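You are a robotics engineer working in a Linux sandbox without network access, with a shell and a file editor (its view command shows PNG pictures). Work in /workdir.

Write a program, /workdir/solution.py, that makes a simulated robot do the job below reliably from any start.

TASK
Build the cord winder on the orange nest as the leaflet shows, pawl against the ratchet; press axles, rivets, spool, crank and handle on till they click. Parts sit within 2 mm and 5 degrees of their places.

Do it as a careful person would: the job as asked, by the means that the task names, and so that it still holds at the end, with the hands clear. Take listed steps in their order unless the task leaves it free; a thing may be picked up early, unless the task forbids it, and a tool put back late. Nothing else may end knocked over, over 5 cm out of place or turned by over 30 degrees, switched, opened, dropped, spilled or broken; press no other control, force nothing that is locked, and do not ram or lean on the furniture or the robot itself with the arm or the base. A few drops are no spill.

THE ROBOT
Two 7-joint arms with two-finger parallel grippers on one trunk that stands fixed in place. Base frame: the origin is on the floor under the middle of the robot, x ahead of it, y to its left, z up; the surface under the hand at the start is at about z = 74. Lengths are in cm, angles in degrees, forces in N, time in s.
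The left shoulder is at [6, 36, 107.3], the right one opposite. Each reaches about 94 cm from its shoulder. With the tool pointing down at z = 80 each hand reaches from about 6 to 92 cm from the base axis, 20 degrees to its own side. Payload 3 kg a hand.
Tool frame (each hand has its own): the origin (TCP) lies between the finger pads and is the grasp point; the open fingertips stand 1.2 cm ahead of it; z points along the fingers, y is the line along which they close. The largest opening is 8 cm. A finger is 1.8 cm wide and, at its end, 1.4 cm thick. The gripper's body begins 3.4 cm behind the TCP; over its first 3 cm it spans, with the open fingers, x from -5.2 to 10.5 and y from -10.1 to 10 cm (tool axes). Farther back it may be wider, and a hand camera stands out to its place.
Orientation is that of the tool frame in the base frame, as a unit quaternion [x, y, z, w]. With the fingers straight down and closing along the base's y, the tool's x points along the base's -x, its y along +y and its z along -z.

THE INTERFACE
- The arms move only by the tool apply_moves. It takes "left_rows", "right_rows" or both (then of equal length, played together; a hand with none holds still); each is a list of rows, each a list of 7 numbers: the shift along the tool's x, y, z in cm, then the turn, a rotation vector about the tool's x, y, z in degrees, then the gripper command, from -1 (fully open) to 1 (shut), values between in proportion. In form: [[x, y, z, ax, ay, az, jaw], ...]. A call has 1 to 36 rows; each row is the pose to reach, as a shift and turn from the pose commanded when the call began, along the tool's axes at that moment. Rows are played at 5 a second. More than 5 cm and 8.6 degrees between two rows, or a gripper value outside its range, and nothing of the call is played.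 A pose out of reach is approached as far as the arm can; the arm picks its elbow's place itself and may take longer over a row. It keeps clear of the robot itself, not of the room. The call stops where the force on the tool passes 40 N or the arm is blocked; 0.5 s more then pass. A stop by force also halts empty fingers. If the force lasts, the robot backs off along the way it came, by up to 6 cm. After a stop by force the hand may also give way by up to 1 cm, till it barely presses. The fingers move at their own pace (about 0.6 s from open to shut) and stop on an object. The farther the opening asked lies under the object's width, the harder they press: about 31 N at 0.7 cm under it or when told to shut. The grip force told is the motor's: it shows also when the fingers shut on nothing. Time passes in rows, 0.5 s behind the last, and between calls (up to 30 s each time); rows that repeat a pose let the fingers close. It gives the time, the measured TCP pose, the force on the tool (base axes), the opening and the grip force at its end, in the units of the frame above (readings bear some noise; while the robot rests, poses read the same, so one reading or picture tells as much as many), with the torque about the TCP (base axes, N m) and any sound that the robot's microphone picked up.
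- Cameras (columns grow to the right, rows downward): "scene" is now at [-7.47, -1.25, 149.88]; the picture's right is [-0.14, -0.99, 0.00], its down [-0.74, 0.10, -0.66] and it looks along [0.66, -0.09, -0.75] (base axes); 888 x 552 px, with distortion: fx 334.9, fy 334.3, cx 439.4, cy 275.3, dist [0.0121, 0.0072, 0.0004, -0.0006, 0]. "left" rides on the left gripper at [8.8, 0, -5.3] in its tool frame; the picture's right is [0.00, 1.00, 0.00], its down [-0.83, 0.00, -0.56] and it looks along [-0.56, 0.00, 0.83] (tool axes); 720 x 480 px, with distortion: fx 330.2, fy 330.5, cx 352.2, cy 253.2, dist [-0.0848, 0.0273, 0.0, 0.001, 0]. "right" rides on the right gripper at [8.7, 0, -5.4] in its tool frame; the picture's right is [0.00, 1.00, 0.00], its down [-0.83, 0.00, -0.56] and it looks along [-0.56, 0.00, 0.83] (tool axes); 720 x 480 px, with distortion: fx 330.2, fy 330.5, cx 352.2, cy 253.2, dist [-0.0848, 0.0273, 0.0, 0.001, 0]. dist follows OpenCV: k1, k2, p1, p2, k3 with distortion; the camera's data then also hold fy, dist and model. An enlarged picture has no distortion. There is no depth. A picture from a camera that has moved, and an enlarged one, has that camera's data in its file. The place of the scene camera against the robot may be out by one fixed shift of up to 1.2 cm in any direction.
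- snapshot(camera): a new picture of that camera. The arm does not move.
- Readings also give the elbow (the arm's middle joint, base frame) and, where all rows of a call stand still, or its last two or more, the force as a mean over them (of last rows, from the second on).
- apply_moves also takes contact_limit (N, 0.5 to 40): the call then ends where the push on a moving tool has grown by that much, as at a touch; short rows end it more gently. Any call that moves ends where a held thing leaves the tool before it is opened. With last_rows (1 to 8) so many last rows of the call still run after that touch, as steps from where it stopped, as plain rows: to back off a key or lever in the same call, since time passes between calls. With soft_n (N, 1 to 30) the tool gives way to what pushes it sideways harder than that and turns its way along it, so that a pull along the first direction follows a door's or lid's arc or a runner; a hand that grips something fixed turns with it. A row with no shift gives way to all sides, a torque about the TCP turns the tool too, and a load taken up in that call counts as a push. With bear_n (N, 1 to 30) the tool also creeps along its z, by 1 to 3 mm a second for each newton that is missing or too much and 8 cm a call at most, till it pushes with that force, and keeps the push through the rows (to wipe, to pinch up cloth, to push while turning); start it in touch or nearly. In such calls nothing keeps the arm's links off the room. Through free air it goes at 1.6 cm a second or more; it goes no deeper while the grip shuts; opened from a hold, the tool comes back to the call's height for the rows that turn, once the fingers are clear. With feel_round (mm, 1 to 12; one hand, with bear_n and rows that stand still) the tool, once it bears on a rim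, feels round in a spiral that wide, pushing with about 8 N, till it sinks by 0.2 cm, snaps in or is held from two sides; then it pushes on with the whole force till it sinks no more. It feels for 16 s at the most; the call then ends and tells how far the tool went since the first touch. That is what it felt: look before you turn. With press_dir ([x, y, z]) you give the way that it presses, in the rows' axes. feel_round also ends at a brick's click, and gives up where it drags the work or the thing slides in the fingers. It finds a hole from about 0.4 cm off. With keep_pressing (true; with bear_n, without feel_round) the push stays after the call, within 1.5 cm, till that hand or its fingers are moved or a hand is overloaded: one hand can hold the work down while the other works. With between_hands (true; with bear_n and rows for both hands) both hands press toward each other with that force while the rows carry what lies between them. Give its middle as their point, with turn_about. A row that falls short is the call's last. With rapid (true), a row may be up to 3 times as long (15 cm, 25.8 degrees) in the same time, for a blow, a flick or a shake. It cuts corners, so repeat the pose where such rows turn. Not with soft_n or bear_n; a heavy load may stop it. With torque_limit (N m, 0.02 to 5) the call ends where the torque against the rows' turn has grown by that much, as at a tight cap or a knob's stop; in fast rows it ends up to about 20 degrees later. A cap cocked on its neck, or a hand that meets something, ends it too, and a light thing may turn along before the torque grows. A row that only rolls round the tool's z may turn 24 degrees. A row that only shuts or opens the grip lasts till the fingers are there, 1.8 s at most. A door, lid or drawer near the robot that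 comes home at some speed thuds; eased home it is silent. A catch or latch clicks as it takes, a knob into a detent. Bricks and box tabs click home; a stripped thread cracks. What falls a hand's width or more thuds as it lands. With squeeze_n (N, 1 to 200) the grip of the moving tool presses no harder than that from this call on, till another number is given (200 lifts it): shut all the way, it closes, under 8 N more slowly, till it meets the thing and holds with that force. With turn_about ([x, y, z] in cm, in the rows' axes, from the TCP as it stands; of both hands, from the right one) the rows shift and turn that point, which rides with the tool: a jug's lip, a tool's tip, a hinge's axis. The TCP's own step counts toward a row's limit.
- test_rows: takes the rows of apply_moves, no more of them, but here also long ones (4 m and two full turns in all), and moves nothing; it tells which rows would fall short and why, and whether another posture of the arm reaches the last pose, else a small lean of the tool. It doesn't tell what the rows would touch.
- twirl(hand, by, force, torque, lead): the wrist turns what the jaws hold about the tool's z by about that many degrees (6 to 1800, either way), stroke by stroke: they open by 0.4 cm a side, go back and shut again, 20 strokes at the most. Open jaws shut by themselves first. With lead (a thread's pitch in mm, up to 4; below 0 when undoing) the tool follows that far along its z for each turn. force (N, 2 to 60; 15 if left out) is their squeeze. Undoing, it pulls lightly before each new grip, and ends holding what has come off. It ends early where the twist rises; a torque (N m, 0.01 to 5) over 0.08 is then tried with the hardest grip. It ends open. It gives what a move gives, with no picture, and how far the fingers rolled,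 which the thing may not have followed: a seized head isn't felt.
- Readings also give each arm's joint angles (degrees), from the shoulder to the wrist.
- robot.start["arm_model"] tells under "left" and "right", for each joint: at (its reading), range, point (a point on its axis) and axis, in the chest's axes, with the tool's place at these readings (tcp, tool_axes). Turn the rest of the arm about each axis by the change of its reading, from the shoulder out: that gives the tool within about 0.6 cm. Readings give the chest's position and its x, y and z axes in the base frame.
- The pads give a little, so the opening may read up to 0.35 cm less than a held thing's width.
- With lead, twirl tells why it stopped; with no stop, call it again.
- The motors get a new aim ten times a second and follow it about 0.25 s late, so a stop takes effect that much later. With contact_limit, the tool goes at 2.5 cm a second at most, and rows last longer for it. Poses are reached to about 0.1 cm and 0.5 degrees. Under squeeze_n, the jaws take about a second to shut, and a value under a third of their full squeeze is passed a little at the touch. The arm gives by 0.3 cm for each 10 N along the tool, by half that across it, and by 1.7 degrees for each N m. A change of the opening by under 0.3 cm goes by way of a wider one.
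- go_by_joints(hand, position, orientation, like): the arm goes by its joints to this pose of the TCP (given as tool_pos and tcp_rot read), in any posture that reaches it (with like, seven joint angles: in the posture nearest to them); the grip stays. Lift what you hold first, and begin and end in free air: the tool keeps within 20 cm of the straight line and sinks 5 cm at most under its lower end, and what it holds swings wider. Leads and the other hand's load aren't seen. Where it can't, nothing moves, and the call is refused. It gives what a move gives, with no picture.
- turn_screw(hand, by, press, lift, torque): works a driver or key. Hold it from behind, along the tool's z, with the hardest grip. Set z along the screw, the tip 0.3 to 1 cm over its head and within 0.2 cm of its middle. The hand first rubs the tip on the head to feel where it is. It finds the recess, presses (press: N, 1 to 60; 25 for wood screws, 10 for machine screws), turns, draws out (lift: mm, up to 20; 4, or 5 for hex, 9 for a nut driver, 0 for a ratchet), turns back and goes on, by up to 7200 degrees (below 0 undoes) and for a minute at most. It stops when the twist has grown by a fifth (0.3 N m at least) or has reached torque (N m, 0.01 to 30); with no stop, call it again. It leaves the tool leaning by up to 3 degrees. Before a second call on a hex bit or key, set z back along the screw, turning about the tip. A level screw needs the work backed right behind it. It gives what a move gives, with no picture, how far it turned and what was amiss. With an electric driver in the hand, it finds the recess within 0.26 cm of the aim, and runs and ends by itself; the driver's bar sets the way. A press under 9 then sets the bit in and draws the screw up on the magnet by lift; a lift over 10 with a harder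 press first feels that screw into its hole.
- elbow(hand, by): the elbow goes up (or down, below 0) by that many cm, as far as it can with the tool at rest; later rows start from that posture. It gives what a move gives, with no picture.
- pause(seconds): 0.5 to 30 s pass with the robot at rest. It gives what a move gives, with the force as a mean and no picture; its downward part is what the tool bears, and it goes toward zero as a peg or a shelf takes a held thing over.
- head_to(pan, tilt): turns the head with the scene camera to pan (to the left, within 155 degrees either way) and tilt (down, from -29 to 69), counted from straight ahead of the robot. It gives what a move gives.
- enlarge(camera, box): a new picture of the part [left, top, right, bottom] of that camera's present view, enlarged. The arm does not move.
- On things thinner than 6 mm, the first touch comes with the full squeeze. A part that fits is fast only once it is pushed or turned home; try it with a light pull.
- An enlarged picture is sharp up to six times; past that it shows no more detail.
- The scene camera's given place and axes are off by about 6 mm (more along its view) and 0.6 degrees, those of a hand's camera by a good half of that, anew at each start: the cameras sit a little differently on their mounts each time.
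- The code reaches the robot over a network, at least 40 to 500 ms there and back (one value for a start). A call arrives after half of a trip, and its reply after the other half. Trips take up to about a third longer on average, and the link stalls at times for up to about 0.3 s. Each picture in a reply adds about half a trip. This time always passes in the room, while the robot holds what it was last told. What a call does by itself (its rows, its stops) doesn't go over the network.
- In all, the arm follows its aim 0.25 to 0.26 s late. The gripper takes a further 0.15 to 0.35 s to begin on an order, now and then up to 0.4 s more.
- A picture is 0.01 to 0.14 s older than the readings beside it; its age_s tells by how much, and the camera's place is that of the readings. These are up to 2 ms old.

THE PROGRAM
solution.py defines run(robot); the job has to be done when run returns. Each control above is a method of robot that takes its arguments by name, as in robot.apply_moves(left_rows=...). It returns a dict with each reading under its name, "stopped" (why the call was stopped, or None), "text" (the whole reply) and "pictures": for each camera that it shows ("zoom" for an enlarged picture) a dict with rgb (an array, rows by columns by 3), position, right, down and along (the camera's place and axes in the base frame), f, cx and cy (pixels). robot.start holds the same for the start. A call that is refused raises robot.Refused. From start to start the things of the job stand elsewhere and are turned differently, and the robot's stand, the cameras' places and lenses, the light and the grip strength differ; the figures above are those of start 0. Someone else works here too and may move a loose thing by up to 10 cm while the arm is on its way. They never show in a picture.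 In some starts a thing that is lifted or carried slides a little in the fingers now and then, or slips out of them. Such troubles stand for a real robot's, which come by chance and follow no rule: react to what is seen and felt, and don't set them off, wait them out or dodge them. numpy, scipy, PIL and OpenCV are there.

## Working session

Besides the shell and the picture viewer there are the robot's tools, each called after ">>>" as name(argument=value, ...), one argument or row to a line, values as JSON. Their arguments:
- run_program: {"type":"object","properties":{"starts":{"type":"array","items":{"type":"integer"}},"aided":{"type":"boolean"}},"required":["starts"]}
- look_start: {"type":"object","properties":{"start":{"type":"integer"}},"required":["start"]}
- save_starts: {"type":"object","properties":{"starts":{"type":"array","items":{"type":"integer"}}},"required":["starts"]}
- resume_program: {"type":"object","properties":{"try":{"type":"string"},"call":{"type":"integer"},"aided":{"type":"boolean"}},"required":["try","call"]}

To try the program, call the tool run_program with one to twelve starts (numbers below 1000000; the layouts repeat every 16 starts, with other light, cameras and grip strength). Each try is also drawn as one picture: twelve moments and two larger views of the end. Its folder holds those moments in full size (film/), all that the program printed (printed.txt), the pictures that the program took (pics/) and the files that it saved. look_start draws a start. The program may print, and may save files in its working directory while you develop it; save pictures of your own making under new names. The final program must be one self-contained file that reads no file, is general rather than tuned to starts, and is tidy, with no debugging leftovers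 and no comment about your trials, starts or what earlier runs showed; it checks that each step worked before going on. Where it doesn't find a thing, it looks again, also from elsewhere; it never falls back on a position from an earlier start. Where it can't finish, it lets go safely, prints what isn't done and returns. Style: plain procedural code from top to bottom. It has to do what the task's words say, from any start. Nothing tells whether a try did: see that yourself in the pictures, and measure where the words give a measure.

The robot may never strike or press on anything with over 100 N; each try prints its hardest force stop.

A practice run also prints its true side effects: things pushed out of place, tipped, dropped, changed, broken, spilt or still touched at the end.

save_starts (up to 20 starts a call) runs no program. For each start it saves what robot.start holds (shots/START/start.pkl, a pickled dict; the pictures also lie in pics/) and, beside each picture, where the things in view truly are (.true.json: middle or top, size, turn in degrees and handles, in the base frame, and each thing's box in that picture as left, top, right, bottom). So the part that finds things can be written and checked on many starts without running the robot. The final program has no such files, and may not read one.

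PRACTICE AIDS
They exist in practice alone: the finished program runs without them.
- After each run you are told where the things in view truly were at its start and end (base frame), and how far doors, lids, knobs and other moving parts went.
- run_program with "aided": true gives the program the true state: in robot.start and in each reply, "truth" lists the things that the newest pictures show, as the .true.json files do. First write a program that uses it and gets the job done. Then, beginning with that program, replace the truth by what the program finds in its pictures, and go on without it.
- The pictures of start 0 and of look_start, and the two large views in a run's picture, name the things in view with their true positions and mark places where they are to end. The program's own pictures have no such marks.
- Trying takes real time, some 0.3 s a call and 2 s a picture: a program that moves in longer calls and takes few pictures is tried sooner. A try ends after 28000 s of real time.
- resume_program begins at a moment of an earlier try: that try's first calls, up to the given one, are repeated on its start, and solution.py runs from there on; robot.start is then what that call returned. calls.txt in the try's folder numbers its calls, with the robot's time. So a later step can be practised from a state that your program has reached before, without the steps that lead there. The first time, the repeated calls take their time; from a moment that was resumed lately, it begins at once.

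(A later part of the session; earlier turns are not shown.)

```bash
cd /workdir && ls && wc -l src/* && cat src/10_base* src/15_shapes*
```

```text
__pycache__
build.py
cal_test.py
cal_test2.py
cal_test3.py
core.py
dbg.py
dev.py
ev_close.py
ev_hand.py
ev_survey.py
lg.sh
lib0.py
m.py
m_survey.py
mont.py
pics
runs
shots
show_truth.py
solution.py
src
start0
sub.py
t.py
t2.py
  358 src/10_base.py
  135 src/15_shapes.py
  103 src/20_calib.py
  138 src/30_see.py
   84 src/33_room.py
  194 src/35_fit.py
  129 src/37_inspect.py
  103 src/40_survey.py
  272 src/50_grips.py
  180 src/60_handling.py
  116 src/70_assembly.py
 1812 total
"""Builds the cord winder on the orange nest in the order of the leaflet."""
from functools import cache

import cv2
import numpy as np
from scipy import ndimage
from scipy.optimize import least_squares, linear_sum_assignment
from scipy.spatial import ConvexHull, cKDTree
from scipy.spatial.transform import Rotation

SIDE = {"left": 1, "right": -1}
OTHER = {"left": "right", "right": "left"}
PLATE = 1.2
TIP = 1.2
SCREWS = np.array([[x, y, 0.1] for x in (-9.2, 9.2) for y in (-4.0, 4.0)])

W = {}


class Trouble(Exception):
    """A step that did not work."""


# ---------------------------------------------------------------- frames

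def unit(v):
    return np.asarray(v, float) / np.linalg.norm(v)


def turn(vector):
    """The 4 x 4 frame of a rotation vector in degrees."""
    T = np.eye(4)
    T[:3, :3] = cv2.Rodrigues(np.radians(np.asarray(vector, float)))[0]
    return T


def shift(*vector):
    T = np.eye(4)
    T[:3, 3] = np.ravel(vector)
    return T


def spin(degrees):
    return turn([0, 0, degrees])


def inverse(T):
    out = np.eye(4)
    out[:3, :3] = T[:3, :3].T
    out[:3, 3] = -T[:3, :3].T @ T[:3, 3]
    return out


def apply(T, points):
    """Points moved by a frame, or by each of a stack of frames."""
    return np.asarray(points, float) @ T[..., :3, :3].swapaxes(-1, -2) + (T[:, None, :3, 3] if T.ndim > 2 else T[:3, 3])


def rotation_of(T):
    return Rotation.from_matrix(T[:3, :3]).as_rotvec(degrees=True)


def angle_between(a, b):
    return np.degrees(np.arccos(np.clip(unit(a) @ unit(b), -1, 1)))


def swing(a, b):
    """The shortest turn that takes direction a to direction b."""
    axis = np.cross(a, b)
    if np.linalg.norm(axis) < 1e-9:
        axis = np.cross(a, [0.6, 0.8, 0.01])
    return turn(unit(axis) * angle_between(a, b))


def heading(T):
    return np.degrees(np.arctan2(T[1, 0], T[0, 0]))


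def wrap(angle, period=360.0):
    return (angle + period / 2) % period - period / 2


def blend(A, B, share):
    """The frame that lies that share of the way from A to B."""
    T = A @ turn(rotation_of(inverse(A) @ B) * share)
    T[:3, 3] = A[:3, 3] + (B[:3, 3] - A[:3, 3]) * share
    return T


UP = np.array([0.0, 0.0, 1.0])
DOWN = turn([0, 180, 0])
LENS = shift(8.67, 0, -5.3) @ turn([0, -34.2, 0]) @ spin(90)


# ---------------------------------------------------------------- moving

def tool_frame(position, yaw=0.0, pitch=0.0):
    """The tool pointing down, pitched away from its camera's side and then turned."""
    return shift(position) @ spin(yaw) @ turn([0, -pitch, 0]) @ DOWN


def tool(hand):
    """The measured pose of a tool."""
    T = shift(W["reply"][hand + "_tool_pos"])
    T[:3, :3] = Rotation.from_quat(W["reply"][hand + "_tcp_rot"]).as_matrix()
    return T


def arm_frames(hand, joints):
    """The tool's pose at some joint angles, and how each joint moves it."""
    model = W["arm"][hand]
    T, lines = shift(W["chest"]), []
    for angle, at, point, axis in zip(joints, model["at"], model["point"], model["axis"]):
        lines.append((apply(T, point), T[:3, :3] @ axis))
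        step = turn(unit(axis) * (angle - at))
        step[:3, 3] = point - step[:3, :3] @ point
        T = T @ step
    end = shift(model["tcp"])
    end[:3, :3] = np.transpose(model["tool_axes"])
    T = T @ end
    points, axes = np.array(lines).transpose(1, 0, 2)
    return T, np.c_[np.radians(np.cross(axes, T[:3, 3] - points)), axes * 0.3].T


def bearings(hand, T):
    """The direction of the wrist from the shoulder and about the wrist's roll, for tool poses."""
    away, R = T[..., :3, 3] - 20.7 * T[..., :3, 2] - W["shoulder"][hand], T @ DOWN
    azimuth = np.degrees(np.arctan2(away[..., 1], away[..., 0]))
    twist = np.degrees(np.arctan2(R[..., 1, 0] - R[..., 0, 1], R[..., 0, 0] + R[..., 1, 1]))
    return azimuth, -45 + wrap(SIDE[hand] * (twist - azimuth) + 45)


def posture(hand, T, margin=8.0):
    """Joint angles with the elbow up that reach a tool pose, or None."""
    azimuth, roll = bearings(hand, T)
    liked = np.array([-SIDE[hand] * azimuth, 20, 0, 105, 0, 55, roll])
    weights = 1 / np.array([1, 0.1, 2, 0.1, 0.6, 0.1, 0.1])
    joints = liked.copy()
    for count in range(40):
        here, slopes = arm_frames(hand, joints)
        miss = np.r_[T[:3, 3] - here[:3, 3], rotation_of(T @ inverse(here)) * 0.3]
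        if count > 5 and np.linalg.norm(miss) < 0.02:
            low, high = np.transpose(W["arm"][hand]["range"])
            joints[6] = -45 + wrap(joints[6] + 45)
            return joints if (joints > low + margin).all() and (joints < high - margin).all() else None
        pull = (liked - joints) * 0.5 * (count < 8)
        solve = (slopes * weights).T @ np.linalg.inv((slopes * weights) @ slopes.T + 1e-4 * np.eye(6))
        step = pull + solve @ (miss - slopes @ pull)
        joints += step * min(1, 25 / np.abs(step).max())
    return None


def reach_left(hand, T):
    """How much reach an arm has left at tool poses, in cm."""
    flange = T[..., :3, 3] - 20.7 * T[..., :3, 2] - W["shoulder"][hand]
    along = (flange * T[..., :3, 2]).sum(-1)
    return 71.9 - np.hypot(along, np.sqrt((flange ** 2).sum(-1) - along ** 2) - 8.8)


def reachable(hand, T, spare=0.6):
    return reach_left(hand, T) > spare and posture(hand, T) is not None


def play(hand, poses, jaws=None, **options):
    """Plays tool poses as rows and keeps track of the commanded pose."""
    if jaws is None:
        jaws = [W["opening"][hand]] * len(poses)
    for first in range(0, len(poses), 36):
        rows = []
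        for T, opening in zip(poses[first:first + 36], jaws[first:first + 36]):
            step = inverse(W["aim"][hand]) @ T
            rows.append([float(v) for v in (*step[:3, 3], *rotation_of(step), np.clip(1 - opening / 4, -1, 1))])
        reply = W["reply"] = W["robot"].apply_moves(**{hand + "_rows": rows}, **options)
        W["aim"][hand], W["opening"][hand] = T, opening
        miss = inverse(T) @ tool(hand)
        log("play", hand, len(rows), options, np.round(tool(hand)[:3, 3], 2), "miss", np.round(tool(hand)[:3, 3] - T[:3, 3], 2), "F", reply[hand + "_force"], "w", reply[hand + "_grip_width"], reply["stopped"] or "", extra(reply))  #DBG
        astray = np.linalg.norm(miss[:3, 3]) > 0.9 or np.linalg.norm(rotation_of(miss)) > 1.2
        if reply["stopped"] or astray or "bear_n" in options or "soft_n" in options:
            W["aim"][hand] = tool(hand)
        if reply["stopped"]:
            break
    return reply


def line(A, B, step):
    """Poses from A to B in a straight line."""
    count = np.ceil(max(np.linalg.norm(B[:3, 3] - A[:3, 3]) / step, np.linalg.norm(rotation_of(inverse(A) @ B)) / 8, 1))
    return [blend(A, B, share) for share in np.arange(1, count + 1) / count]


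def move(hand, *stations, step=4.5, rest=0, **options):
    """Moves a tool through the given poses in straight lines."""
    poses = [W["aim"][hand]]
    for T in stations:
        poses += line(poses[-1], T, step)
    return play(hand, poses[1:] + [poses[-1]] * rest, **options)


def halfway(hand, start, end):
    """The posture halfway along the straight line between two, and whether the way by the joints strays from it."""
    A, B, middle = (arm_frames(hand, joints)[0] for joints in (start, end, (start + end) / 2))
    between = (A[:3, 3] + B[:3, 3]) / 2
    strays = middle[2, 3] < min(A[2, 3], B[2, 3]) - 1 or np.linalg.norm(middle[:3, 3] - between) > 6
    middle[:3, 3] = between
    return posture(hand, middle, 3), strays


def route(hand, start, end, depth=2):
    """The postures by way of which the tool keeps near the straight line."""
    middle, strays = halfway(hand, start, end)
    if middle is None or not strays or depth == 0:
        return [end]
    return route(hand, start, middle, depth - 1) + route(hand, middle, end, depth - 1)


def joints_of(hand):
    return np.array(W["reply"][hand + "_joint angles"])


def take_posture(hand, joints, T, depth=3):
    """Takes a tool to a pose by the joints, in halves where the robot refuses the whole way."""
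    try:
        W["reply"] = W["robot"].go_by_joints(hand=hand, position=T[:3, 3].tolist(), like=joints.tolist(),
                                             orientation=Rotation.from_matrix(T[:3, :3]).as_quat().tolist())
    except W["robot"].Refused as refusal:
        log("REFUSED", hand, np.round(joints_of(hand)), np.round(joints), np.round(T[:3, 3], 1), depth, refusal)  #DBG
        middle = halfway(hand, joints_of(hand), joints)[0]
        if middle is None or depth == 0:
            raise Trouble("the arm finds no way to a pose") from refusal
        take_posture(hand, middle, arm_frames(hand, middle)[0], depth - 1)
        return take_posture(hand, joints, T, depth - 1)
    log("travel", hand, np.round(tool(hand)[:3, 3], 2), "miss", np.round(tool(hand)[:3, 3] - T[:3, 3], 2), np.int32(joints_of(hand)), "w", W["reply"][hand + "_grip_width"], W["reply"]["stopped"] or "", extra(W["reply"]))  #DBG
    W["aim"][hand] = tool(hand) if W["reply"]["stopped"] else T
    if W["reply"]["stopped"]:
        raise Trouble("the arm was stopped on its way")


def travel(hand, T):
    """Takes a tool through free air by the joints, which also puts the elbow back on top."""
    end = posture(hand, T, 3)
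    if end is None:
        raise Trouble("a pose is out of reach")
    for joints in route(hand, joints_of(hand), end)[:-1]:
        take_posture(hand, joints, arm_frames(hand, joints)[0])
    take_posture(hand, end, T)


def wait(seconds=0.5):
    W["reply"] = W["robot"].pause(seconds=seconds)


def park(hand, by=travel):
    """Takes a hand out of the way, to its own side."""
    home = tool_frame([44, 38 * SIDE[hand], W["table"] + 30])
    if np.linalg.norm(W["aim"][hand][:3, 3] - home[:3, 3]) > 2:
        by(hand, home)


# ---------------------------------------------------------------- cameras

def project(view, points):
    local = apply(inverse(view["T"]), points)
    return local[..., :2] / np.maximum(local[..., 2:], 0.1) * view["f"] + view["centre"]


def rays(view, pixels):
    flat = (np.asarray(pixels, float) - view["centre"]) / view["f"]
    return np.concatenate([flat, np.ones_like(flat[..., :1])], -1) @ view["T"][:3, :3].T


def on_plane(view, pixels, z):
    ray = rays(view, pixels)
    return view["T"][:3, 3] + ray * (z - view["T"][2, 3]) / ray[..., 2:]


def sample(image, pixels, border=cv2.BORDER_REPLICATE):
    """The image at the given pixels, for an array of pixels of any shape."""
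    pixels = np.asarray(pixels, np.float32)
    flat = pixels.reshape(-1, 2)
    padded = np.zeros((len(flat) // 1024 + 1) * 1024 * 2, np.float32)
    padded[:flat.size] = flat.ravel()
    out = cv2.remap(image, padded.reshape(-1, 1024, 2), None, cv2.INTER_LINEAR, borderMode=border)
    return out.reshape(-1, *image.shape[2:])[:len(flat)].reshape(*pixels.shape[:-1], *image.shape[2:])


def in_picture(view, pixels, margin=0):
    height, width = view["rgb"].shape[:2]
    return ((pixels >= margin) & (pixels <= np.array([width - 1, height - 1]) - margin)).all(-1)


def correct(view):
    """Puts the calibration of its camera into a picture's pose."""
    camera = W["camera"][view["camera"]]
    view["T"] = shift(camera["shift"]) @ view["given"] @ camera["error"]
    return view


def shoot(camera, point=None, radius=None):
    """An undistorted picture of the whole view, or of the surroundings of a point."""
    picture = W["camera"][camera]
    height, width = picture["size"]
    box = [0, 0, width, height]
    if point is not None:
        lens = tool(camera) @ W["camera"][camera]["lens"] @ W["camera"][camera]["error"]
        local = apply(inverse(lens), point)
        flat = local[:2] / local[2]
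        middle = flat * (1 + picture["bend"] * (flat @ flat)) * picture["f"] + picture["centre"]
        half = np.clip(radius * picture["f"] * np.linalg.norm(local) / local[2] ** 2, height / 12, height / 2)
        half = half * np.array([width / height, 1])
        middle = np.clip(middle, half, [width, height] - half)
        box = [int(round(v)) for v in (*(middle - half), *(middle + half))]
    zoom = W["robot"].enlarge(camera=camera, box=box)["pictures"]["zoom"]
    given = shift(zoom["position"])
    given[:3, :3] = Rotation.from_matrix(np.c_[zoom["right"], zoom["down"], zoom["along"]]).as_matrix()
    view = {"camera": camera, "given": given, "rgb": zoom["rgb"], "f": zoom["f"],
            "centre": np.array([zoom["cx"], zoom["cy"]])}
    if camera in SIDE:
        view["tcp"] = tool(camera)[:3, 3]
        view["hands"] = [(tool(hand), W["reply"][hand + "_grip_width"]) for hand in (camera, OTHER[camera])]
    keep(view)  #DBG
    return correct(view)


def viewpoint(point, distance, yaw, pitch=0.0, off_axis=0.0):
    """The tool pose whose camera sees a point from that distance, so many degrees over the picture's middle."""
    T = tool_frame([0, 0, 0], yaw, pitch)
    seen = distance * np.array([0, -np.sin(np.radians(off_axis)), np.cos(np.radians(off_axis))])
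    return shift(point - apply(T @ LENS, seen)) @ T


def look(hand, T, point=None, radius=None):
    """Takes a picture from a tool pose."""
    travel(hand, T)
    wait()
    return shoot(hand, point, radius)


def top_view(view, frame, half, cell):
    """The picture as it falls on the x-y plane of a frame, rows along y and columns along x."""
    xs, ys = (np.arange(-h, h + cell / 2, cell) for h in half)
    points = np.stack([*np.meshgrid(xs, ys), np.zeros((len(ys), len(xs)))], -1)
    pixels = project(view, apply(frame, points))
    return sample(view["rgb"], pixels), in_picture(view, pixels), points


def begin(robot):
    cv2.setNumThreads(1)
    W.clear()
    W.update(robot=robot, reply=robot.start, table=74.0, parts=[])
    W.update(chest=np.array(robot.start["chest position"]), arm=robot.start["arm_model"])
    W["shoulder"] = {hand: W["chest"] + W["arm"][hand]["point"][0] for hand in SIDE}
    W["aim"] = {hand: tool(hand) for hand in SIDE}
    W["opening"] = {hand: 8.0 for hand in SIDE}
    W["camera"] = {name: {"shift": np.zeros(3), "lens": LENS, "error": np.eye(4), "size": picture["rgb"].shape[:2],
                          "f": picture["f"], "centre": [picture["cx"], picture["cy"]], "bend": picture["dist"][0],
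                          "white": np.ones(3)}
                   for name, picture in robot.start["pictures"].items()}
    W["robot"] = Counted(robot)  #DBG


# ---------------------------------------------------------------- shapes, as lists of convex pieces

def lathe(*profile, at=(0, 0), sides=32):
    """A convex round piece from (radius, height) pairs."""
    angles = np.arange(sides) * 2 * np.pi / sides
    return np.vstack([np.c_[at[0] + r * np.cos(angles), at[1] + r * np.sin(angles), np.full(sides, z)]
                      for r, z in profile])


def rod(radius, low, high, at=(0, 0), sides=32):
    return lathe((radius, low), (radius, high), at=at, sides=sides)


def prism(corners, low, high):
    return np.array([[x, y, z] for z in (low, high) for x, y in corners], float)


def block(xs, ys, zs):
    return np.array([[x, y, z] for x in xs for y in ys for z in zs], float)


def teeth(count, phase, tooth):
    return [apply(spin(phase + 360 * k / count), tooth) for k in range(count)]


def cog(pitch_radius, low, high):
    flank = [(-0.2, 0.11), (0, 0.1), (0.13, 0.04)]
    return np.vstack([prism([(pitch_radius + r, side * w) for r, w in flank for side in (-1, 1)], low + 0.1, high - 0.1),
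                      prism([(pitch_radius - 0.2, 0), (pitch_radius + 0.11, 0)], low, high)])


def shell(high):
    """The outline of the case and of its cover."""
    return np.vstack([rod(r, 0, high, (side * (8 - r), end * (2.9 - r)), 16)
                      for side, r in ((-1, 1.1), (1, 0.3)) for end in (-1, 1)])


def skin(pieces, spacing):
    """Points spread over the faces of convex pieces."""
    points = []
    for piece in pieces:
        for a, b, c in piece[ConvexHull(piece).simplices]:
            count = int(np.ceil(max(map(np.linalg.norm, (b - a, c - a, c - b))) / spacing * 1.3))
            i, j = np.tril_indices(count + 1)
            points.append(a + np.outer(i - j, b - a) / count + np.outer(j, c - a) / count)
    points = np.vstack(points)
    return points[np.unique(np.floor(points / spacing * 1.5), axis=0, return_index=True)[1]]


BOSSES = [(-4.4, 0), (-1.23, 0), (1.81, 0), (4.6, -0.8)]
POSTS = [(-7, 1.9), (7, 1.9), (-7, -1.9), (7, -1.9)]
HOLES = [(at, 0.75 - 0.4 * (k % 2)) for k, at in enumerate(BOSSES)] + [(at, 0.27) for at in POSTS]
CRANK_PIN = (0, -2.9)
SHAFT = lathe((0.7, 0.6), (0.7, 3.6), (0.62, 3.7))
SHAPE = {
    "case": [shell(1.0), rod(0.17, 0.2, 1.75, (4.65, 1.15), 8)] + [rod(0.5, 0.2, 3.4, at) for at in POSTS],
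    "cover": [shell(2.7)],
    "axle": [lathe((0.21, 0), (0.3, 0.12), (0.3, 3.22), (0.18, 3.4), sides=16), rod(0.55, 0.7, 0.85)],
    "rivet": [lathe((0.14, 0), (0.22, 0.1), (0.22, 1.0), sides=16), lathe((0.64, 1.0), (0.64, 1.75), (0.48, 1.9))],
    "blue": [lathe((2.2, 0), (2.3, 0.1), (2.3, 0.5), (2.2, 0.6)), SHAFT],
    "yellow": [rod(1.7, 0, 0.6), rod(1.13, 0.6, 1.28), SHAFT],
    "green": [rod(0.98, 0.03, 0.7), lathe((1.9, 0.7), (2.0, 0.8), (2.0, 1.2), (1.9, 1.3))],
    "pawl": [rod(0.65, 0, 1.3), np.vstack([rod(0.46, 0.03, 0.56), rod(0.22, 0.03, 0.56, (-0.93, 2.07), 12)]),
             prism([(-1.43, 1.68), (-1.43, 1.73), (-1.1, 2.0), (-1.0, 1.7)], 0.03, 0.56)],
    "spacer": [rod(0.6, 0, 0.8)],
    "crank": [rod(1.08, 0, 1.6), np.vstack([rod(1.08, 1.1, 1.6), rod(0.68, 1.1, 1.6, CRANK_PIN)]),
              lathe((0.28, 1.6), (0.28, 2.62), (0.18, 2.75), at=CRANK_PIN, sides=16)],
    "spool": [rod(2.2, 0, 0.25), rod(2.07, 0.25, 2.25), rod(2.2, 2.25, 2.5)],
    "handle": [lathe((0.9, 0), (0.9, 2.2), (0.68, 2.5))],
}
TOOTHED = {
    "blue": [rod(2.06, 0, 0.6), SHAFT] + teeth(30, 0, cog(2.25, 0, 0.6)),
    "green": [rod(1.76, 0.7, 1.3), SHAPE["green"][0]] + teeth(26, 0, cog(1.95, 0.7, 1.3)),
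    "yellow": [rod(1.45, 0, 0.6), *SHAPE["yellow"][1:]]
    + teeth(16, -2, prism([(1.8, -0.06), (1.79, 0.0), (1.34, 0.55), (1.4, -0.05)], 0, 0.6)),
}
PITCH = {"blue": 360 / 30, "green": 360 / 26, "yellow": 360 / 16}
COUNT = {"case": 1, "spool": 1, "blue": 1, "green": 1, "yellow": 1, "handle": 1, "spacer": 2, "cover": 1,
         "crank": 1, "pawl": 1, "rivet": 4, "axle": 4}
COLOUR = {"blue": "blue", "green": "green", "yellow": "yellow", "spacer": "yellow", "handle": "red", "spool": "spool",
          "case": "plain", "axle": "steel", "rivet": "plain", "pawl": "plain", "crank": "plain", "cover": "clear"}
MIDDLE = {kind: np.array(point, float) for kind, point in {
    "case": (0, 0, 0.7), "cover": (0, 0, 1.35), "axle": (0, 0, 1.55), "rivet": (0, 0, 1.3), "blue": (0, 0, 0.9),
    "yellow": (0, 0, 1.15), "green": (0, 0, 0.85), "pawl": (-0.22, 0.45, 0.5), "spacer": (0, 0, 0.4),
    "crank": (0, -0.7, 1.05), "spool": (0, 0, 1.25), "handle": (0, 0, 1.2)}.items()}
SIZE = {kind: np.linalg.norm(np.vstack(SHAPE[kind]) - MIDDLE[kind], axis=1).max() for kind in SHAPE}
SKIN = {kind: skin(SHAPE[kind], 0.15 + 0.012 * SIZE[kind]) for kind in SHAPE}
HEIGHT = {kind: np.vstack(SHAPE[kind])[:, 2].max() for kind in SHAPE}
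BORE = {"spool": 0.7, "handle": 0.3}
ROUND = set(SHAPE) - {"case", "cover", "pawl", "crank"}

# The bench's fixture, in the frame of the nest.
NEST = block((-10, 10), (-4.8, 4.8), (-PLATE, 0))
TRAYS = [block(xs, (-6, 11), (-PLATE, 0)) for xs in ((-31.5, -13.5), (13.5, 31.5))]
OTHER_KIT = [block((-70, -36), (-7, 13), (-PLATE, 0)), block((-70, -37.6), (-5, 12), (0, 2.6))]
PINS = [lathe((0.4, 0), (0.4, 0.35), (0.1, 0.85), at=at, sides=12)
        for at in ((-8, 3), (-8, -3), (6, 3.35), (6, -3.35), (8.45, 0))] \
    + [rod(0.26, 0, 0.42, (-28.8 + 4.2 * k, 2.5), 12) for k in range(4)] \
    + [rod(0.26, 0, 0.8, at, 12) for at in ((16.8, 6.6), (18.1, -2), (26.6, -2))] \
    + [rod(0.62, 0, 0.7, at, 12) for at in ((22.5, 7.05), (28.2, 7.8))]
MARKS = [rod(0.33, 0, 0.08, at[:2], 12) for at in SCREWS] \
    + [rod(0.33, 0, 0.08, (side * x, y), 12) for side in (-1, 1) for x in (14.3, 30.7) for y in (-5.2, 10.2)] \
    + [rod(0.36, 0, 0, (-28.8 + 4.2 * k, y), 12) for k in range(4) for y in (-3, 8)]
LEAFLET_LEAN = 27

# The gripper, in the frame of the tool: one finger with its pad at y = 0, and the body.
PAD = np.array([(side * (0.45 + 0.45 * np.cos(a)), TIP - 0.45 + 0.45 * np.sin(a))
                for side in (-1, 1) for a in np.radians([0, 22, 45, 68, 90])] + [(-0.9, -0.9), (0.9, -0.9)])
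FINGER = [np.array([(x, y, z) for x, z in PAD for y in (0, 1.42)]), block((-1.05, 1.05), (0.3, 2.1), (-1.7, -0.9)),
          block((-1.05, 1.05), (0.6, 2.7), (-3.4, -1.7))]
BODY = [block((-2.2, 2.2), (-10.1, 10.1), (-6.4, -3.4)), block((-3.3, 3.3), (-10.4, 10.4), (-13, -6.4)),
        block((-5.2, 0), (-1.7, 1.7), (-8, -3.4)), block((5.5, 10.5), (-2.2, 2.2), (-9, -3.4)),
        block((0, 7), (-1.2, 1.2), (-11, -6)), block((-5.5, 5.5), (-8, 8), (-26, -13))]
FINGER_SKIN = np.vstack([[(x, y, z) for x, z in np.vstack([PAD, [(x, z) for x in (-0.9, 0.9) for z in (-0.35, 0.2)],
                                                           [(-0.15, TIP), (0.15, TIP)]]) for y in np.linspace(0, 1.42, 6)],
                         skin(FINGER[1:], 1.1)])
BODY_SKIN = np.vstack(BODY + [skin(BODY[:-1], 2.2), skin(BODY[-1:], 5)])


def fingers(points, opening):
    return [(points + [0, opening / 2, 0]) * [1, side, 1] for side in (-1, 1)]


def gripper_skin(opening):
    return np.vstack(fingers(FINGER_SKIN, opening) + [BODY_SKIN])


def middle_of(part):
    return apply(part["pose"], MIDDLE[part["kind"]])


def tilt_of(pose):
    return angle_between(pose[:3, 2], UP)
```

```bash
cd /workdir && cat src/60_* src/70_* m.py
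```

```text
# ---------------------------------------------------------------- handling parts

def force(hand):
    return np.array(W["reply"].get(hand + "_mean force", W["reply"][hand + "_force"]))


def width_of(hand):
    return W["reply"][hand + "_grip_width"]


def creep(hand, T, step=0.5, limit=4.0, tries=0):
    """Takes a tool to a pose in short steps that make up for its lag; False where it meets something on the way."""
    free, lag = force(hand), np.zeros(3)
    for station in line(tool(hand), T, step) + [None] * tries:
        if station is None:
            if np.linalg.norm(tool(hand)[:3, 3] - T[:3, 3]) < 0.05:
                break
            station = T
        if play(hand, [shift(lag) @ station], contact_limit=limit)["stopped"] or np.linalg.norm(force(hand) - free) > limit + 1.5:
            return False
        lag += 0.4 * (station[:3, 3] - tool(hand)[:3, 3])
    return True


def let_go(hand, opening):
    """Opens a gripper and draws it back."""
    part = held(hand)
    if part:
        part["pose"] = tool(hand) @ inverse(part["grip"])
        del part["hand"]
    set_jaws(hand, min(opening, 8))
    move(hand, tool(hand) @ shift(0, 0, -3.5), step=0.5)


def holds(hand, width):
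    return width - 0.4 < width_of(hand) < width + 0.2


def centred(grip, planned):
    """A grip once the fingers have pushed the part into the middle."""
    return grip @ shift(0, (inverse(grip) @ planned)[1, 3], 0)


def still_there(part, hand):
    """Whether a picture from where the hand is shows a part at its known place."""
    views = fine_patches(part, middle_of(part), [shoot(hand, middle_of(part), SIZE[part["kind"]] + 1)])
    log("still there", part["kind"], round(agreement(part["kind"], part["pose"], views), 2), round(crispness(part["kind"], part["pose"], views), 2))  #DBG
    return merit(part["kind"], part["pose"], views) > 0.25


def pick(part, plan):
    """Takes a part up as planned, and tells whether it came."""
    hand, T = plan["hand"], part["pose"] @ plan["G"]
    log("PICK", part["kind"], hand, "cost", round(plan["cost"], 2), "w", plan["width"], "lean", round(angle_between(T[:3, 2], -UP)), "tip", np.round(apply(plan["G"], [0, 0, TIP]), 2))  #DBG
    park(OTHER[hand], go)
    go(hand, T @ shift(0, 0, -3.5))
    set_jaws(hand, plan["opening"])
    if not still_there(part, hand):
        return False
    if creep(hand, T, tries=3):
        set_jaws(hand, 0)
        if holds(hand, plan["width"]):
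            part.update(hand=hand, grip=centred(inverse(part["pose"]) @ tool(hand), plan["G"]), width=plan["width"])
            move(hand, shift(0, 0, 4) @ W["aim"][hand], step=0.7)
            return True
    let_go(hand, plan["opening"])
    return False


def show(part):
    """Pictures of a held part over the bare table, from both hands."""
    hand, room, size = part["hand"], relief(), SIZE[part["kind"]]
    yaw = (115 if part["width"] > 3 else 90) * SIDE[hand]
    T = tool_frame([0, 0, 0], -yaw)
    pose = T @ inverse(part["grip"])
    lowest = min(apply(pose, SKIN[part["kind"]])[:, 2].min(), -TIP)
    T = shift(free_spot(4, room) - apply(pose, MIDDLE[part["kind"]]) * [1, 1, 0] + (4 - lowest) * UP) @ T
    while headroom(apply(T, bulk(hand)), room[1.5]) < 2.3:
        T[2, 3] += 0.5
    park(OTHER[hand], go)
    go(hand, T, room)
    point = apply(T @ inverse(part["grip"]), MIDDLE[part["kind"]])
    for distance in range(20, 40, 2):
        viewer = viewpoint(point, distance, yaw, 26)
        if gap_between(apply(viewer, gripper_skin(8)), apply(T, bulk(hand))) > 3.5:
            break
    go(OTHER[hand], viewer, room)
    set_jaws(OTHER[hand], 8.0)
    wait()
    return [shoot(camera, point, size + 1.5) for camera in (hand, OTHER[hand])]


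def coverage(kind, pose, views):
    """The area of a shape in the pictures that looks like the part, less what does not; steel mirrors anything."""
    insides = [view["like"][paint(np.zeros(view["like"].shape, np.uint8), view, SHAPE[kind], pose, 1) > 0] for view in views]
    return sum(np.maximum(inside, -0.4 if kind == "axle" else -1).sum() for inside in insides) * views[0]["cell"] ** 2


def pose_in_hand(part, views):
    """The pose of a held part in some pictures, and how well they agree with it."""
    kind, T = part["kind"], views[0]["hands"][0][0]
    taken = T @ inverse(part["grip"])
    sliding = np.c_[T[:3, [0, 2]].T, np.zeros((2, 3))]
    if kind not in ROUND:
        sliding = np.vstack([sliding, np.r_[0, 0, 0, taken[:3, 2]], np.r_[T[:3, 1], 0, 0, 0]])
    swinging = np.vstack([sliding, np.r_[0, 0, 0, T[:3, 1]]]) if SIZE[kind] < 2.2 else np.eye(6)
    rough = patches(kind, apply(taken, MIDDLE[kind]), views, 0.02 + 0.008 * SIZE[kind], but=part)
    poses = [max((T @ shift(x, 0, z + 0.5) @ turn([0, angle, 0]) @ shift(0, 0, -0.5) @ inverse(part["grip"])
                  for x in np.arange(-0.6, 0.7, 0.2) for z in np.arange(-0.2, 1.7, 0.2)), key=lambda pose: coverage(kind, pose, rough))
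             for angle in (0, -10, 10, -22, 22, -36, 36, -52, 52, -70, 70, 90)]
    poses = [taken, poses[0]] * 2 + sorted(poses[1:], key=lambda pose: -coverage(kind, pose, rough))[:3]
    freedoms = [sliding] * 2 + [swinging] * 5
    poses = [fit(kind, pose, rough, (0.3, 0.2, 0.2), freedom, True) for pose, freedom in zip(poses, freedoms)]
    fine = fine_patches(part, apply(max(poses, key=lambda pose: coverage(kind, pose, rough)), MIDDLE[kind]), views)
    poses = [fit(kind, pose, fine, FINE, freedom, True) for pose, freedom in zip(poses, freedoms)]
    areas = np.array([coverage(kind, pose, rough) for pose in poses])
    swung = np.array([angle_between(pose[:3, 2], taken[:3, 2]) for pose in poses])
    x, _, z = np.array([(pose - taken)[:3] @ np.r_[MIDDLE[kind], 1] @ T[:3, :3] for pose in poses]).T
    doubts = np.interp(swung, [0, 0.2, 30], [0, 0.03, 0.12]) + 0.12 * abs(x) + 0.04 * abs(z) + 0.25 * np.maximum(-z, 0)
    pose = poses[np.argmax(areas / max(areas.max(), 0.5) + [crispness(kind, pose, fine) for pose in poses] - doubts)]
    log("swung", swung.round(1), areas.round(2), np.round([crispness(kind, pose, fine) for pose in poses], 2))  #DBG
    if kind in TOOTHED:
        pose = tooth_phase(kind, pose, fine)
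    part["fine"] = fine  #DBG
    return pose, (agreement(kind, pose, fine) + crispness(kind, pose, fine)) / 2


def examine(part):
    """Measures how a part lies in the fingers, and tells whether it is still there."""
    hand = part["hand"]
    views = show(part)
    pose, score = pose_in_hand(part, views)
    log_hand(part, pose, score, views)  #DBG
    park(OTHER[hand], go)
    if width_of(hand) < 0.15:
        del part["hand"]
        part["pose"] = None
        return False
    if score > 0.35:
        part["grip"] = inverse(pose) @ tool(hand)
    return True


def set_down(part):
    """Stands a held part on a free stretch of the table."""
    hand, room = part["hand"], relief()
    poses, costs = release_costs(part["kind"], part["grip"], part["width"], room, free_spot(SIZE[part["kind"]], room))
    T = poses[costs[hand].argmin()]
    log("SET DOWN", part["kind"], round(costs[hand].min(), 2), np.round(T[:3, 3], 1))  #DBG
    go(hand, shift(0, 0, 1.5) @ T, room)
    if creep(hand, shift(0, 0, 0.25) @ T):
        creep(hand, shift(0, 0, -0.04) @ T, 0.1, 2)
    let_go(hand, part["width"] + 1)


def hand_over(part, seat):
    """Passes a part to the other hand, in a grip that suits its seat."""
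    hand, taker, room = part["hand"], OTHER[part["hand"]], relief()
    cost, G, width = second_grip(part["grip"], taking_grips(part["kind"], seat, room)[taker], side_view_of_gripper())
    log("HANDOVER", part["kind"], round(cost, 2), width)  #DBG
    if cost == np.inf:
        return False
    pose = meeting_pose(hand, part["grip"], G, free_spot(2, room))
    go(hand, pose @ part["grip"], room)
    wait()
    T = tool(hand) @ inverse(part["grip"]) @ G
    go(taker, T @ shift(0, 0, -7), room)
    set_jaws(taker, width + 1.6)
    if holds(hand, part["width"]) and creep(taker, T, tries=3):
        set_jaws(taker, 0)
        if holds(taker, width):
            set_jaws(hand, part["width"] + 1.6)
            part.update(hand=taker, grip=centred(part["grip"] @ inverse(tool(hand)) @ tool(taker), G), width=width)
    leaver = OTHER[part["hand"]]
    set_jaws(leaver, max(width, part["width"]) + 1.6)
    move(leaver, tool(leaver) @ shift(0, 0, -7), step=0.7)
    park(leaver, go)
    return True


# ---------------------------------------------------------------- getting a part ready

def search_bench():
    """Looks over the whole bench for all loose parts."""
    views = survey()
    for part in W["parts"]:
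        if "seated" not in part and "hand" not in part:
            part["pose"] = None
    if "board" not in W:
        set_white(views)
        find_leaflet(views)
        map_ground()
    find_parts(views)
    log("FOUND", " ".join(p["kind"] + (" MISSING" if p["pose"] is None else " %.2f" % p["score"]) for p in W["parts"] if "seated" not in p))  #DBG


def locate(part):
    """Measures a loose part from near, and tells whether it is where it was thought to be."""
    views = close_views(middle_of(part), SIZE[part["kind"]], 3, part)
    pose, score = measure(part, views)
    log("LOCATE", part["kind"], round(score, 2), np.round(pose[:3, 3], 2), round(tilt_of(pose)), versus_truth(part["kind"], pose)); record("near", part, pose, len(views))  #DBG
    part["pose"] = pose if score > 0.4 else None
    return score > 0.4


def seating_pose(part, seat):
    """The best tool pose for seating a held part, or None where its grip does not allow it."""
    T = seat @ spins(np.arange(0, 359, TURN_STEP.get(part["kind"], 15))) @ part["grip"]
    costs = seat_costs(T, part["width"], relief())[part["hand"]]
    log("seating", part["kind"], round(costs.min(), 2))  #DBG
    return T[costs.argmin()] if costs.min() < 5 else None


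def fetch(kind, seat):
    """Gets a part of a kind into a hand, in a grip in which it can be seated."""
    for _ in range(10):
        loose = [part for part in W["parts"] if part["kind"] == kind and "seated" not in part and part["pose"] is not None]
        if not loose:
            search_bench()
            continue
        part = min(loose, key=lambda part: np.linalg.norm(middle_of(part) - seat[:3, 3]))
        if not locate(part):
            continue
        room = relief(part)
        plan = plan_direct(part, seat, room) or plan_shifting(part, room, 6) or plan_handover(part, seat, room) \
            or plan_shifting(part, room, 14)
        if plan is None:
            raise Trouble(f"the {kind} cannot be taken up where it lies")
        if not pick(part, plan) or not examine(part):
            continue
        if "handover" in plan and hand_over(part, seat) and not examine(part):
            continue
        if (plan["firm"] or "handover" in plan) and seating_pose(part, seat) is not None:
            return part
        set_down(part)
    raise Trouble(f"the {kind} cannot be got hold of")


def on_nest(part):
    return part["pose"] is not None and (abs(apply(inverse(W["nest"]) @ part["pose"], SKIN[part["kind"]])) < [9.5, 4.4, 9]).all(1).any()


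def clear_nest():
    """Takes loose parts off the nest."""
    for _ in range(20):
        if any(part["pose"] is None for part in W["parts"]):
            search_bench()
        part = next((part for part in W["parts"] if on_nest(part)), None)
        if part is None:
            return
        if locate(part) and on_nest(part):
            plan = plan_shifting(part, relief(part), 14)
            if plan and pick(part, plan) and examine(part):
                set_down(part)
    raise Trouble("the nest cannot be cleared")


# ---------------------------------------------------------------- building

ENTRY = {"case": 0.85, "axle": 0.62, "blue": 2.55, "yellow": 2.55, "green": 2.55, "pawl": 2.55, "spacer": 1.25, "cover": 2.4,
         "rivet": 1.0, "crank": 1.1, "spool": 1.1, "handle": 1.15}
CLICKS = ("axle", "rivet", "crank", "spool", "handle")
STEPS = [("case", (0, 0, 0))] + [("axle", (*at, 0.38)) for at in BOSSES] \
    + [(kind, (*BOSSES[k], 1.23)) for kind, k in (("blue", 0), ("yellow", 2), ("pawl", 3), ("green", 1))] \
    + [("spacer", (*BOSSES[k], 2.53)) for k in (1, 3)] + [("cover", (0, 0, 1.0))] + [("rivet", (*at, 2.7)) for at in POSTS] \
    + [("crank", (*BOSSES[0], 3.8)), ("spool", (*BOSSES[2], 3.8)), ("handle", (BOSSES[0][0], CRANK_PIN[1], 5.4))]


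def sink(hand, T, limit):
    """Lowers a tool toward a pose, giving way sideways, till it bears with a force; tells how much too high it stays."""
    for _ in range(40):
        push, gap = force(hand), tool(hand)[2, 3] - T[2, 3]
        log("   sink %.2f" % gap, np.round(tool(hand)[:2, 3] - T[:2, 3], 2), push, W["reply"].get("heard", ""))  #DBG
        if push[2] > limit or "heard" in W["reply"] or gap < -0.4 or tool(hand)[2, 3] - W["aim"][hand][2, 3] > 0.65:
            break
        give = 0.015 * push[:2] * (abs(push[:2]) > 1)
        if play(hand, [shift(*give, -0.2) @ W["aim"][hand]] * 3)["stopped"]:
            break
    return tool(hand)[2, 3] - T[2, 3]


def press(hand):
    """Presses down harder and harder, and tells whether something clicked."""
    for newtons in (16, 23, 30):
        if "heard" in W["reply"]:
            break
        play(hand, [W["aim"][hand]] * 8, bear_n=newtons, press_dir=(-tool(hand)[2, :3]).tolist())
        log("   press", newtons, np.round(tool(hand)[:3, 3], 2), force(hand), W["reply"].get("heard", ""))  #DBG
    return "heard" in W["reply"]


def ease(hand):
    """Takes the load off a tool that bears on something."""
    play(hand, [tool(hand)] * 2)
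def put(kind, at):
    seat = (W["case"] if kind != "case" else W["nest"]) @ shift(at)
    part = fetch(kind, seat)
    hand, T = part["hand"], seating_pose(part, seat)
    e = ENTRY[kind]
    home = T
    if kind == "pawl": T = seat @ spin(-9) @ inverse(seat) @ T
    go(hand, shift(0, 0, e + 2) @ T)
    creep(hand, shift(0, 0, e + 0.25) @ T, tries=3)
    gap = sink(hand, T, 11 if kind in CLICKS else 4)
    if kind in CLICKS:
        log("CLICK", press(hand), round(tool(hand)[2, 3] - T[2, 3], 2))
    ease(hand)
    log("GAP", kind, round(gap, 2), round(tool(hand)[2, 3] - T[2, 3], 2), force(hand))
    if kind == "pawl":
        for a in range(6):
            play(hand, [seat @ spin(2) @ inverse(seat) @ W["aim"][hand]] * 3)
            log("twist", force(hand), W["reply"][hand + "_moment"])
    let_go(hand, part["width"] + 0.7)
    part["seated"] = True
    views = close_views(apply(W["nest"], [at[0] / 3, 0, 2]), 7.5, 3, part, hand)
    log("placed", versus_truth(kind, part["pose"])); record("seat", part, seat, len(views))
    if kind == "case":
        fine = fine_patches(part, middle_of(part), views)
        W["case"] = part["pose"] = fit("case", seat, fine, (0.3, 0.2) + FINE, FLAT, True)
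        log("CASE", (inverse(W["nest"]) @ W["case"])[:3, 3], heading(W["case"]), merit("case", W["case"], fine))

def main():
    W["nest"] = calibrate(find_nest())
    W["table"] = W["nest"][2, 3] - PLATE
    log("nest", W["nest"][:3, 3], heading(W["nest"]))
    W["parts"] = [{"kind": k, "pose": None} for k in COUNT for _ in range(COUNT[k])]
    clear_nest()
    dump("cleared")
    for k, (kind, at) in enumerate(STEPS[:11]):
        put(kind, at)
        dump("s%d" % k)

def run(robot):
    begin(robot)
    guarded(main)
```

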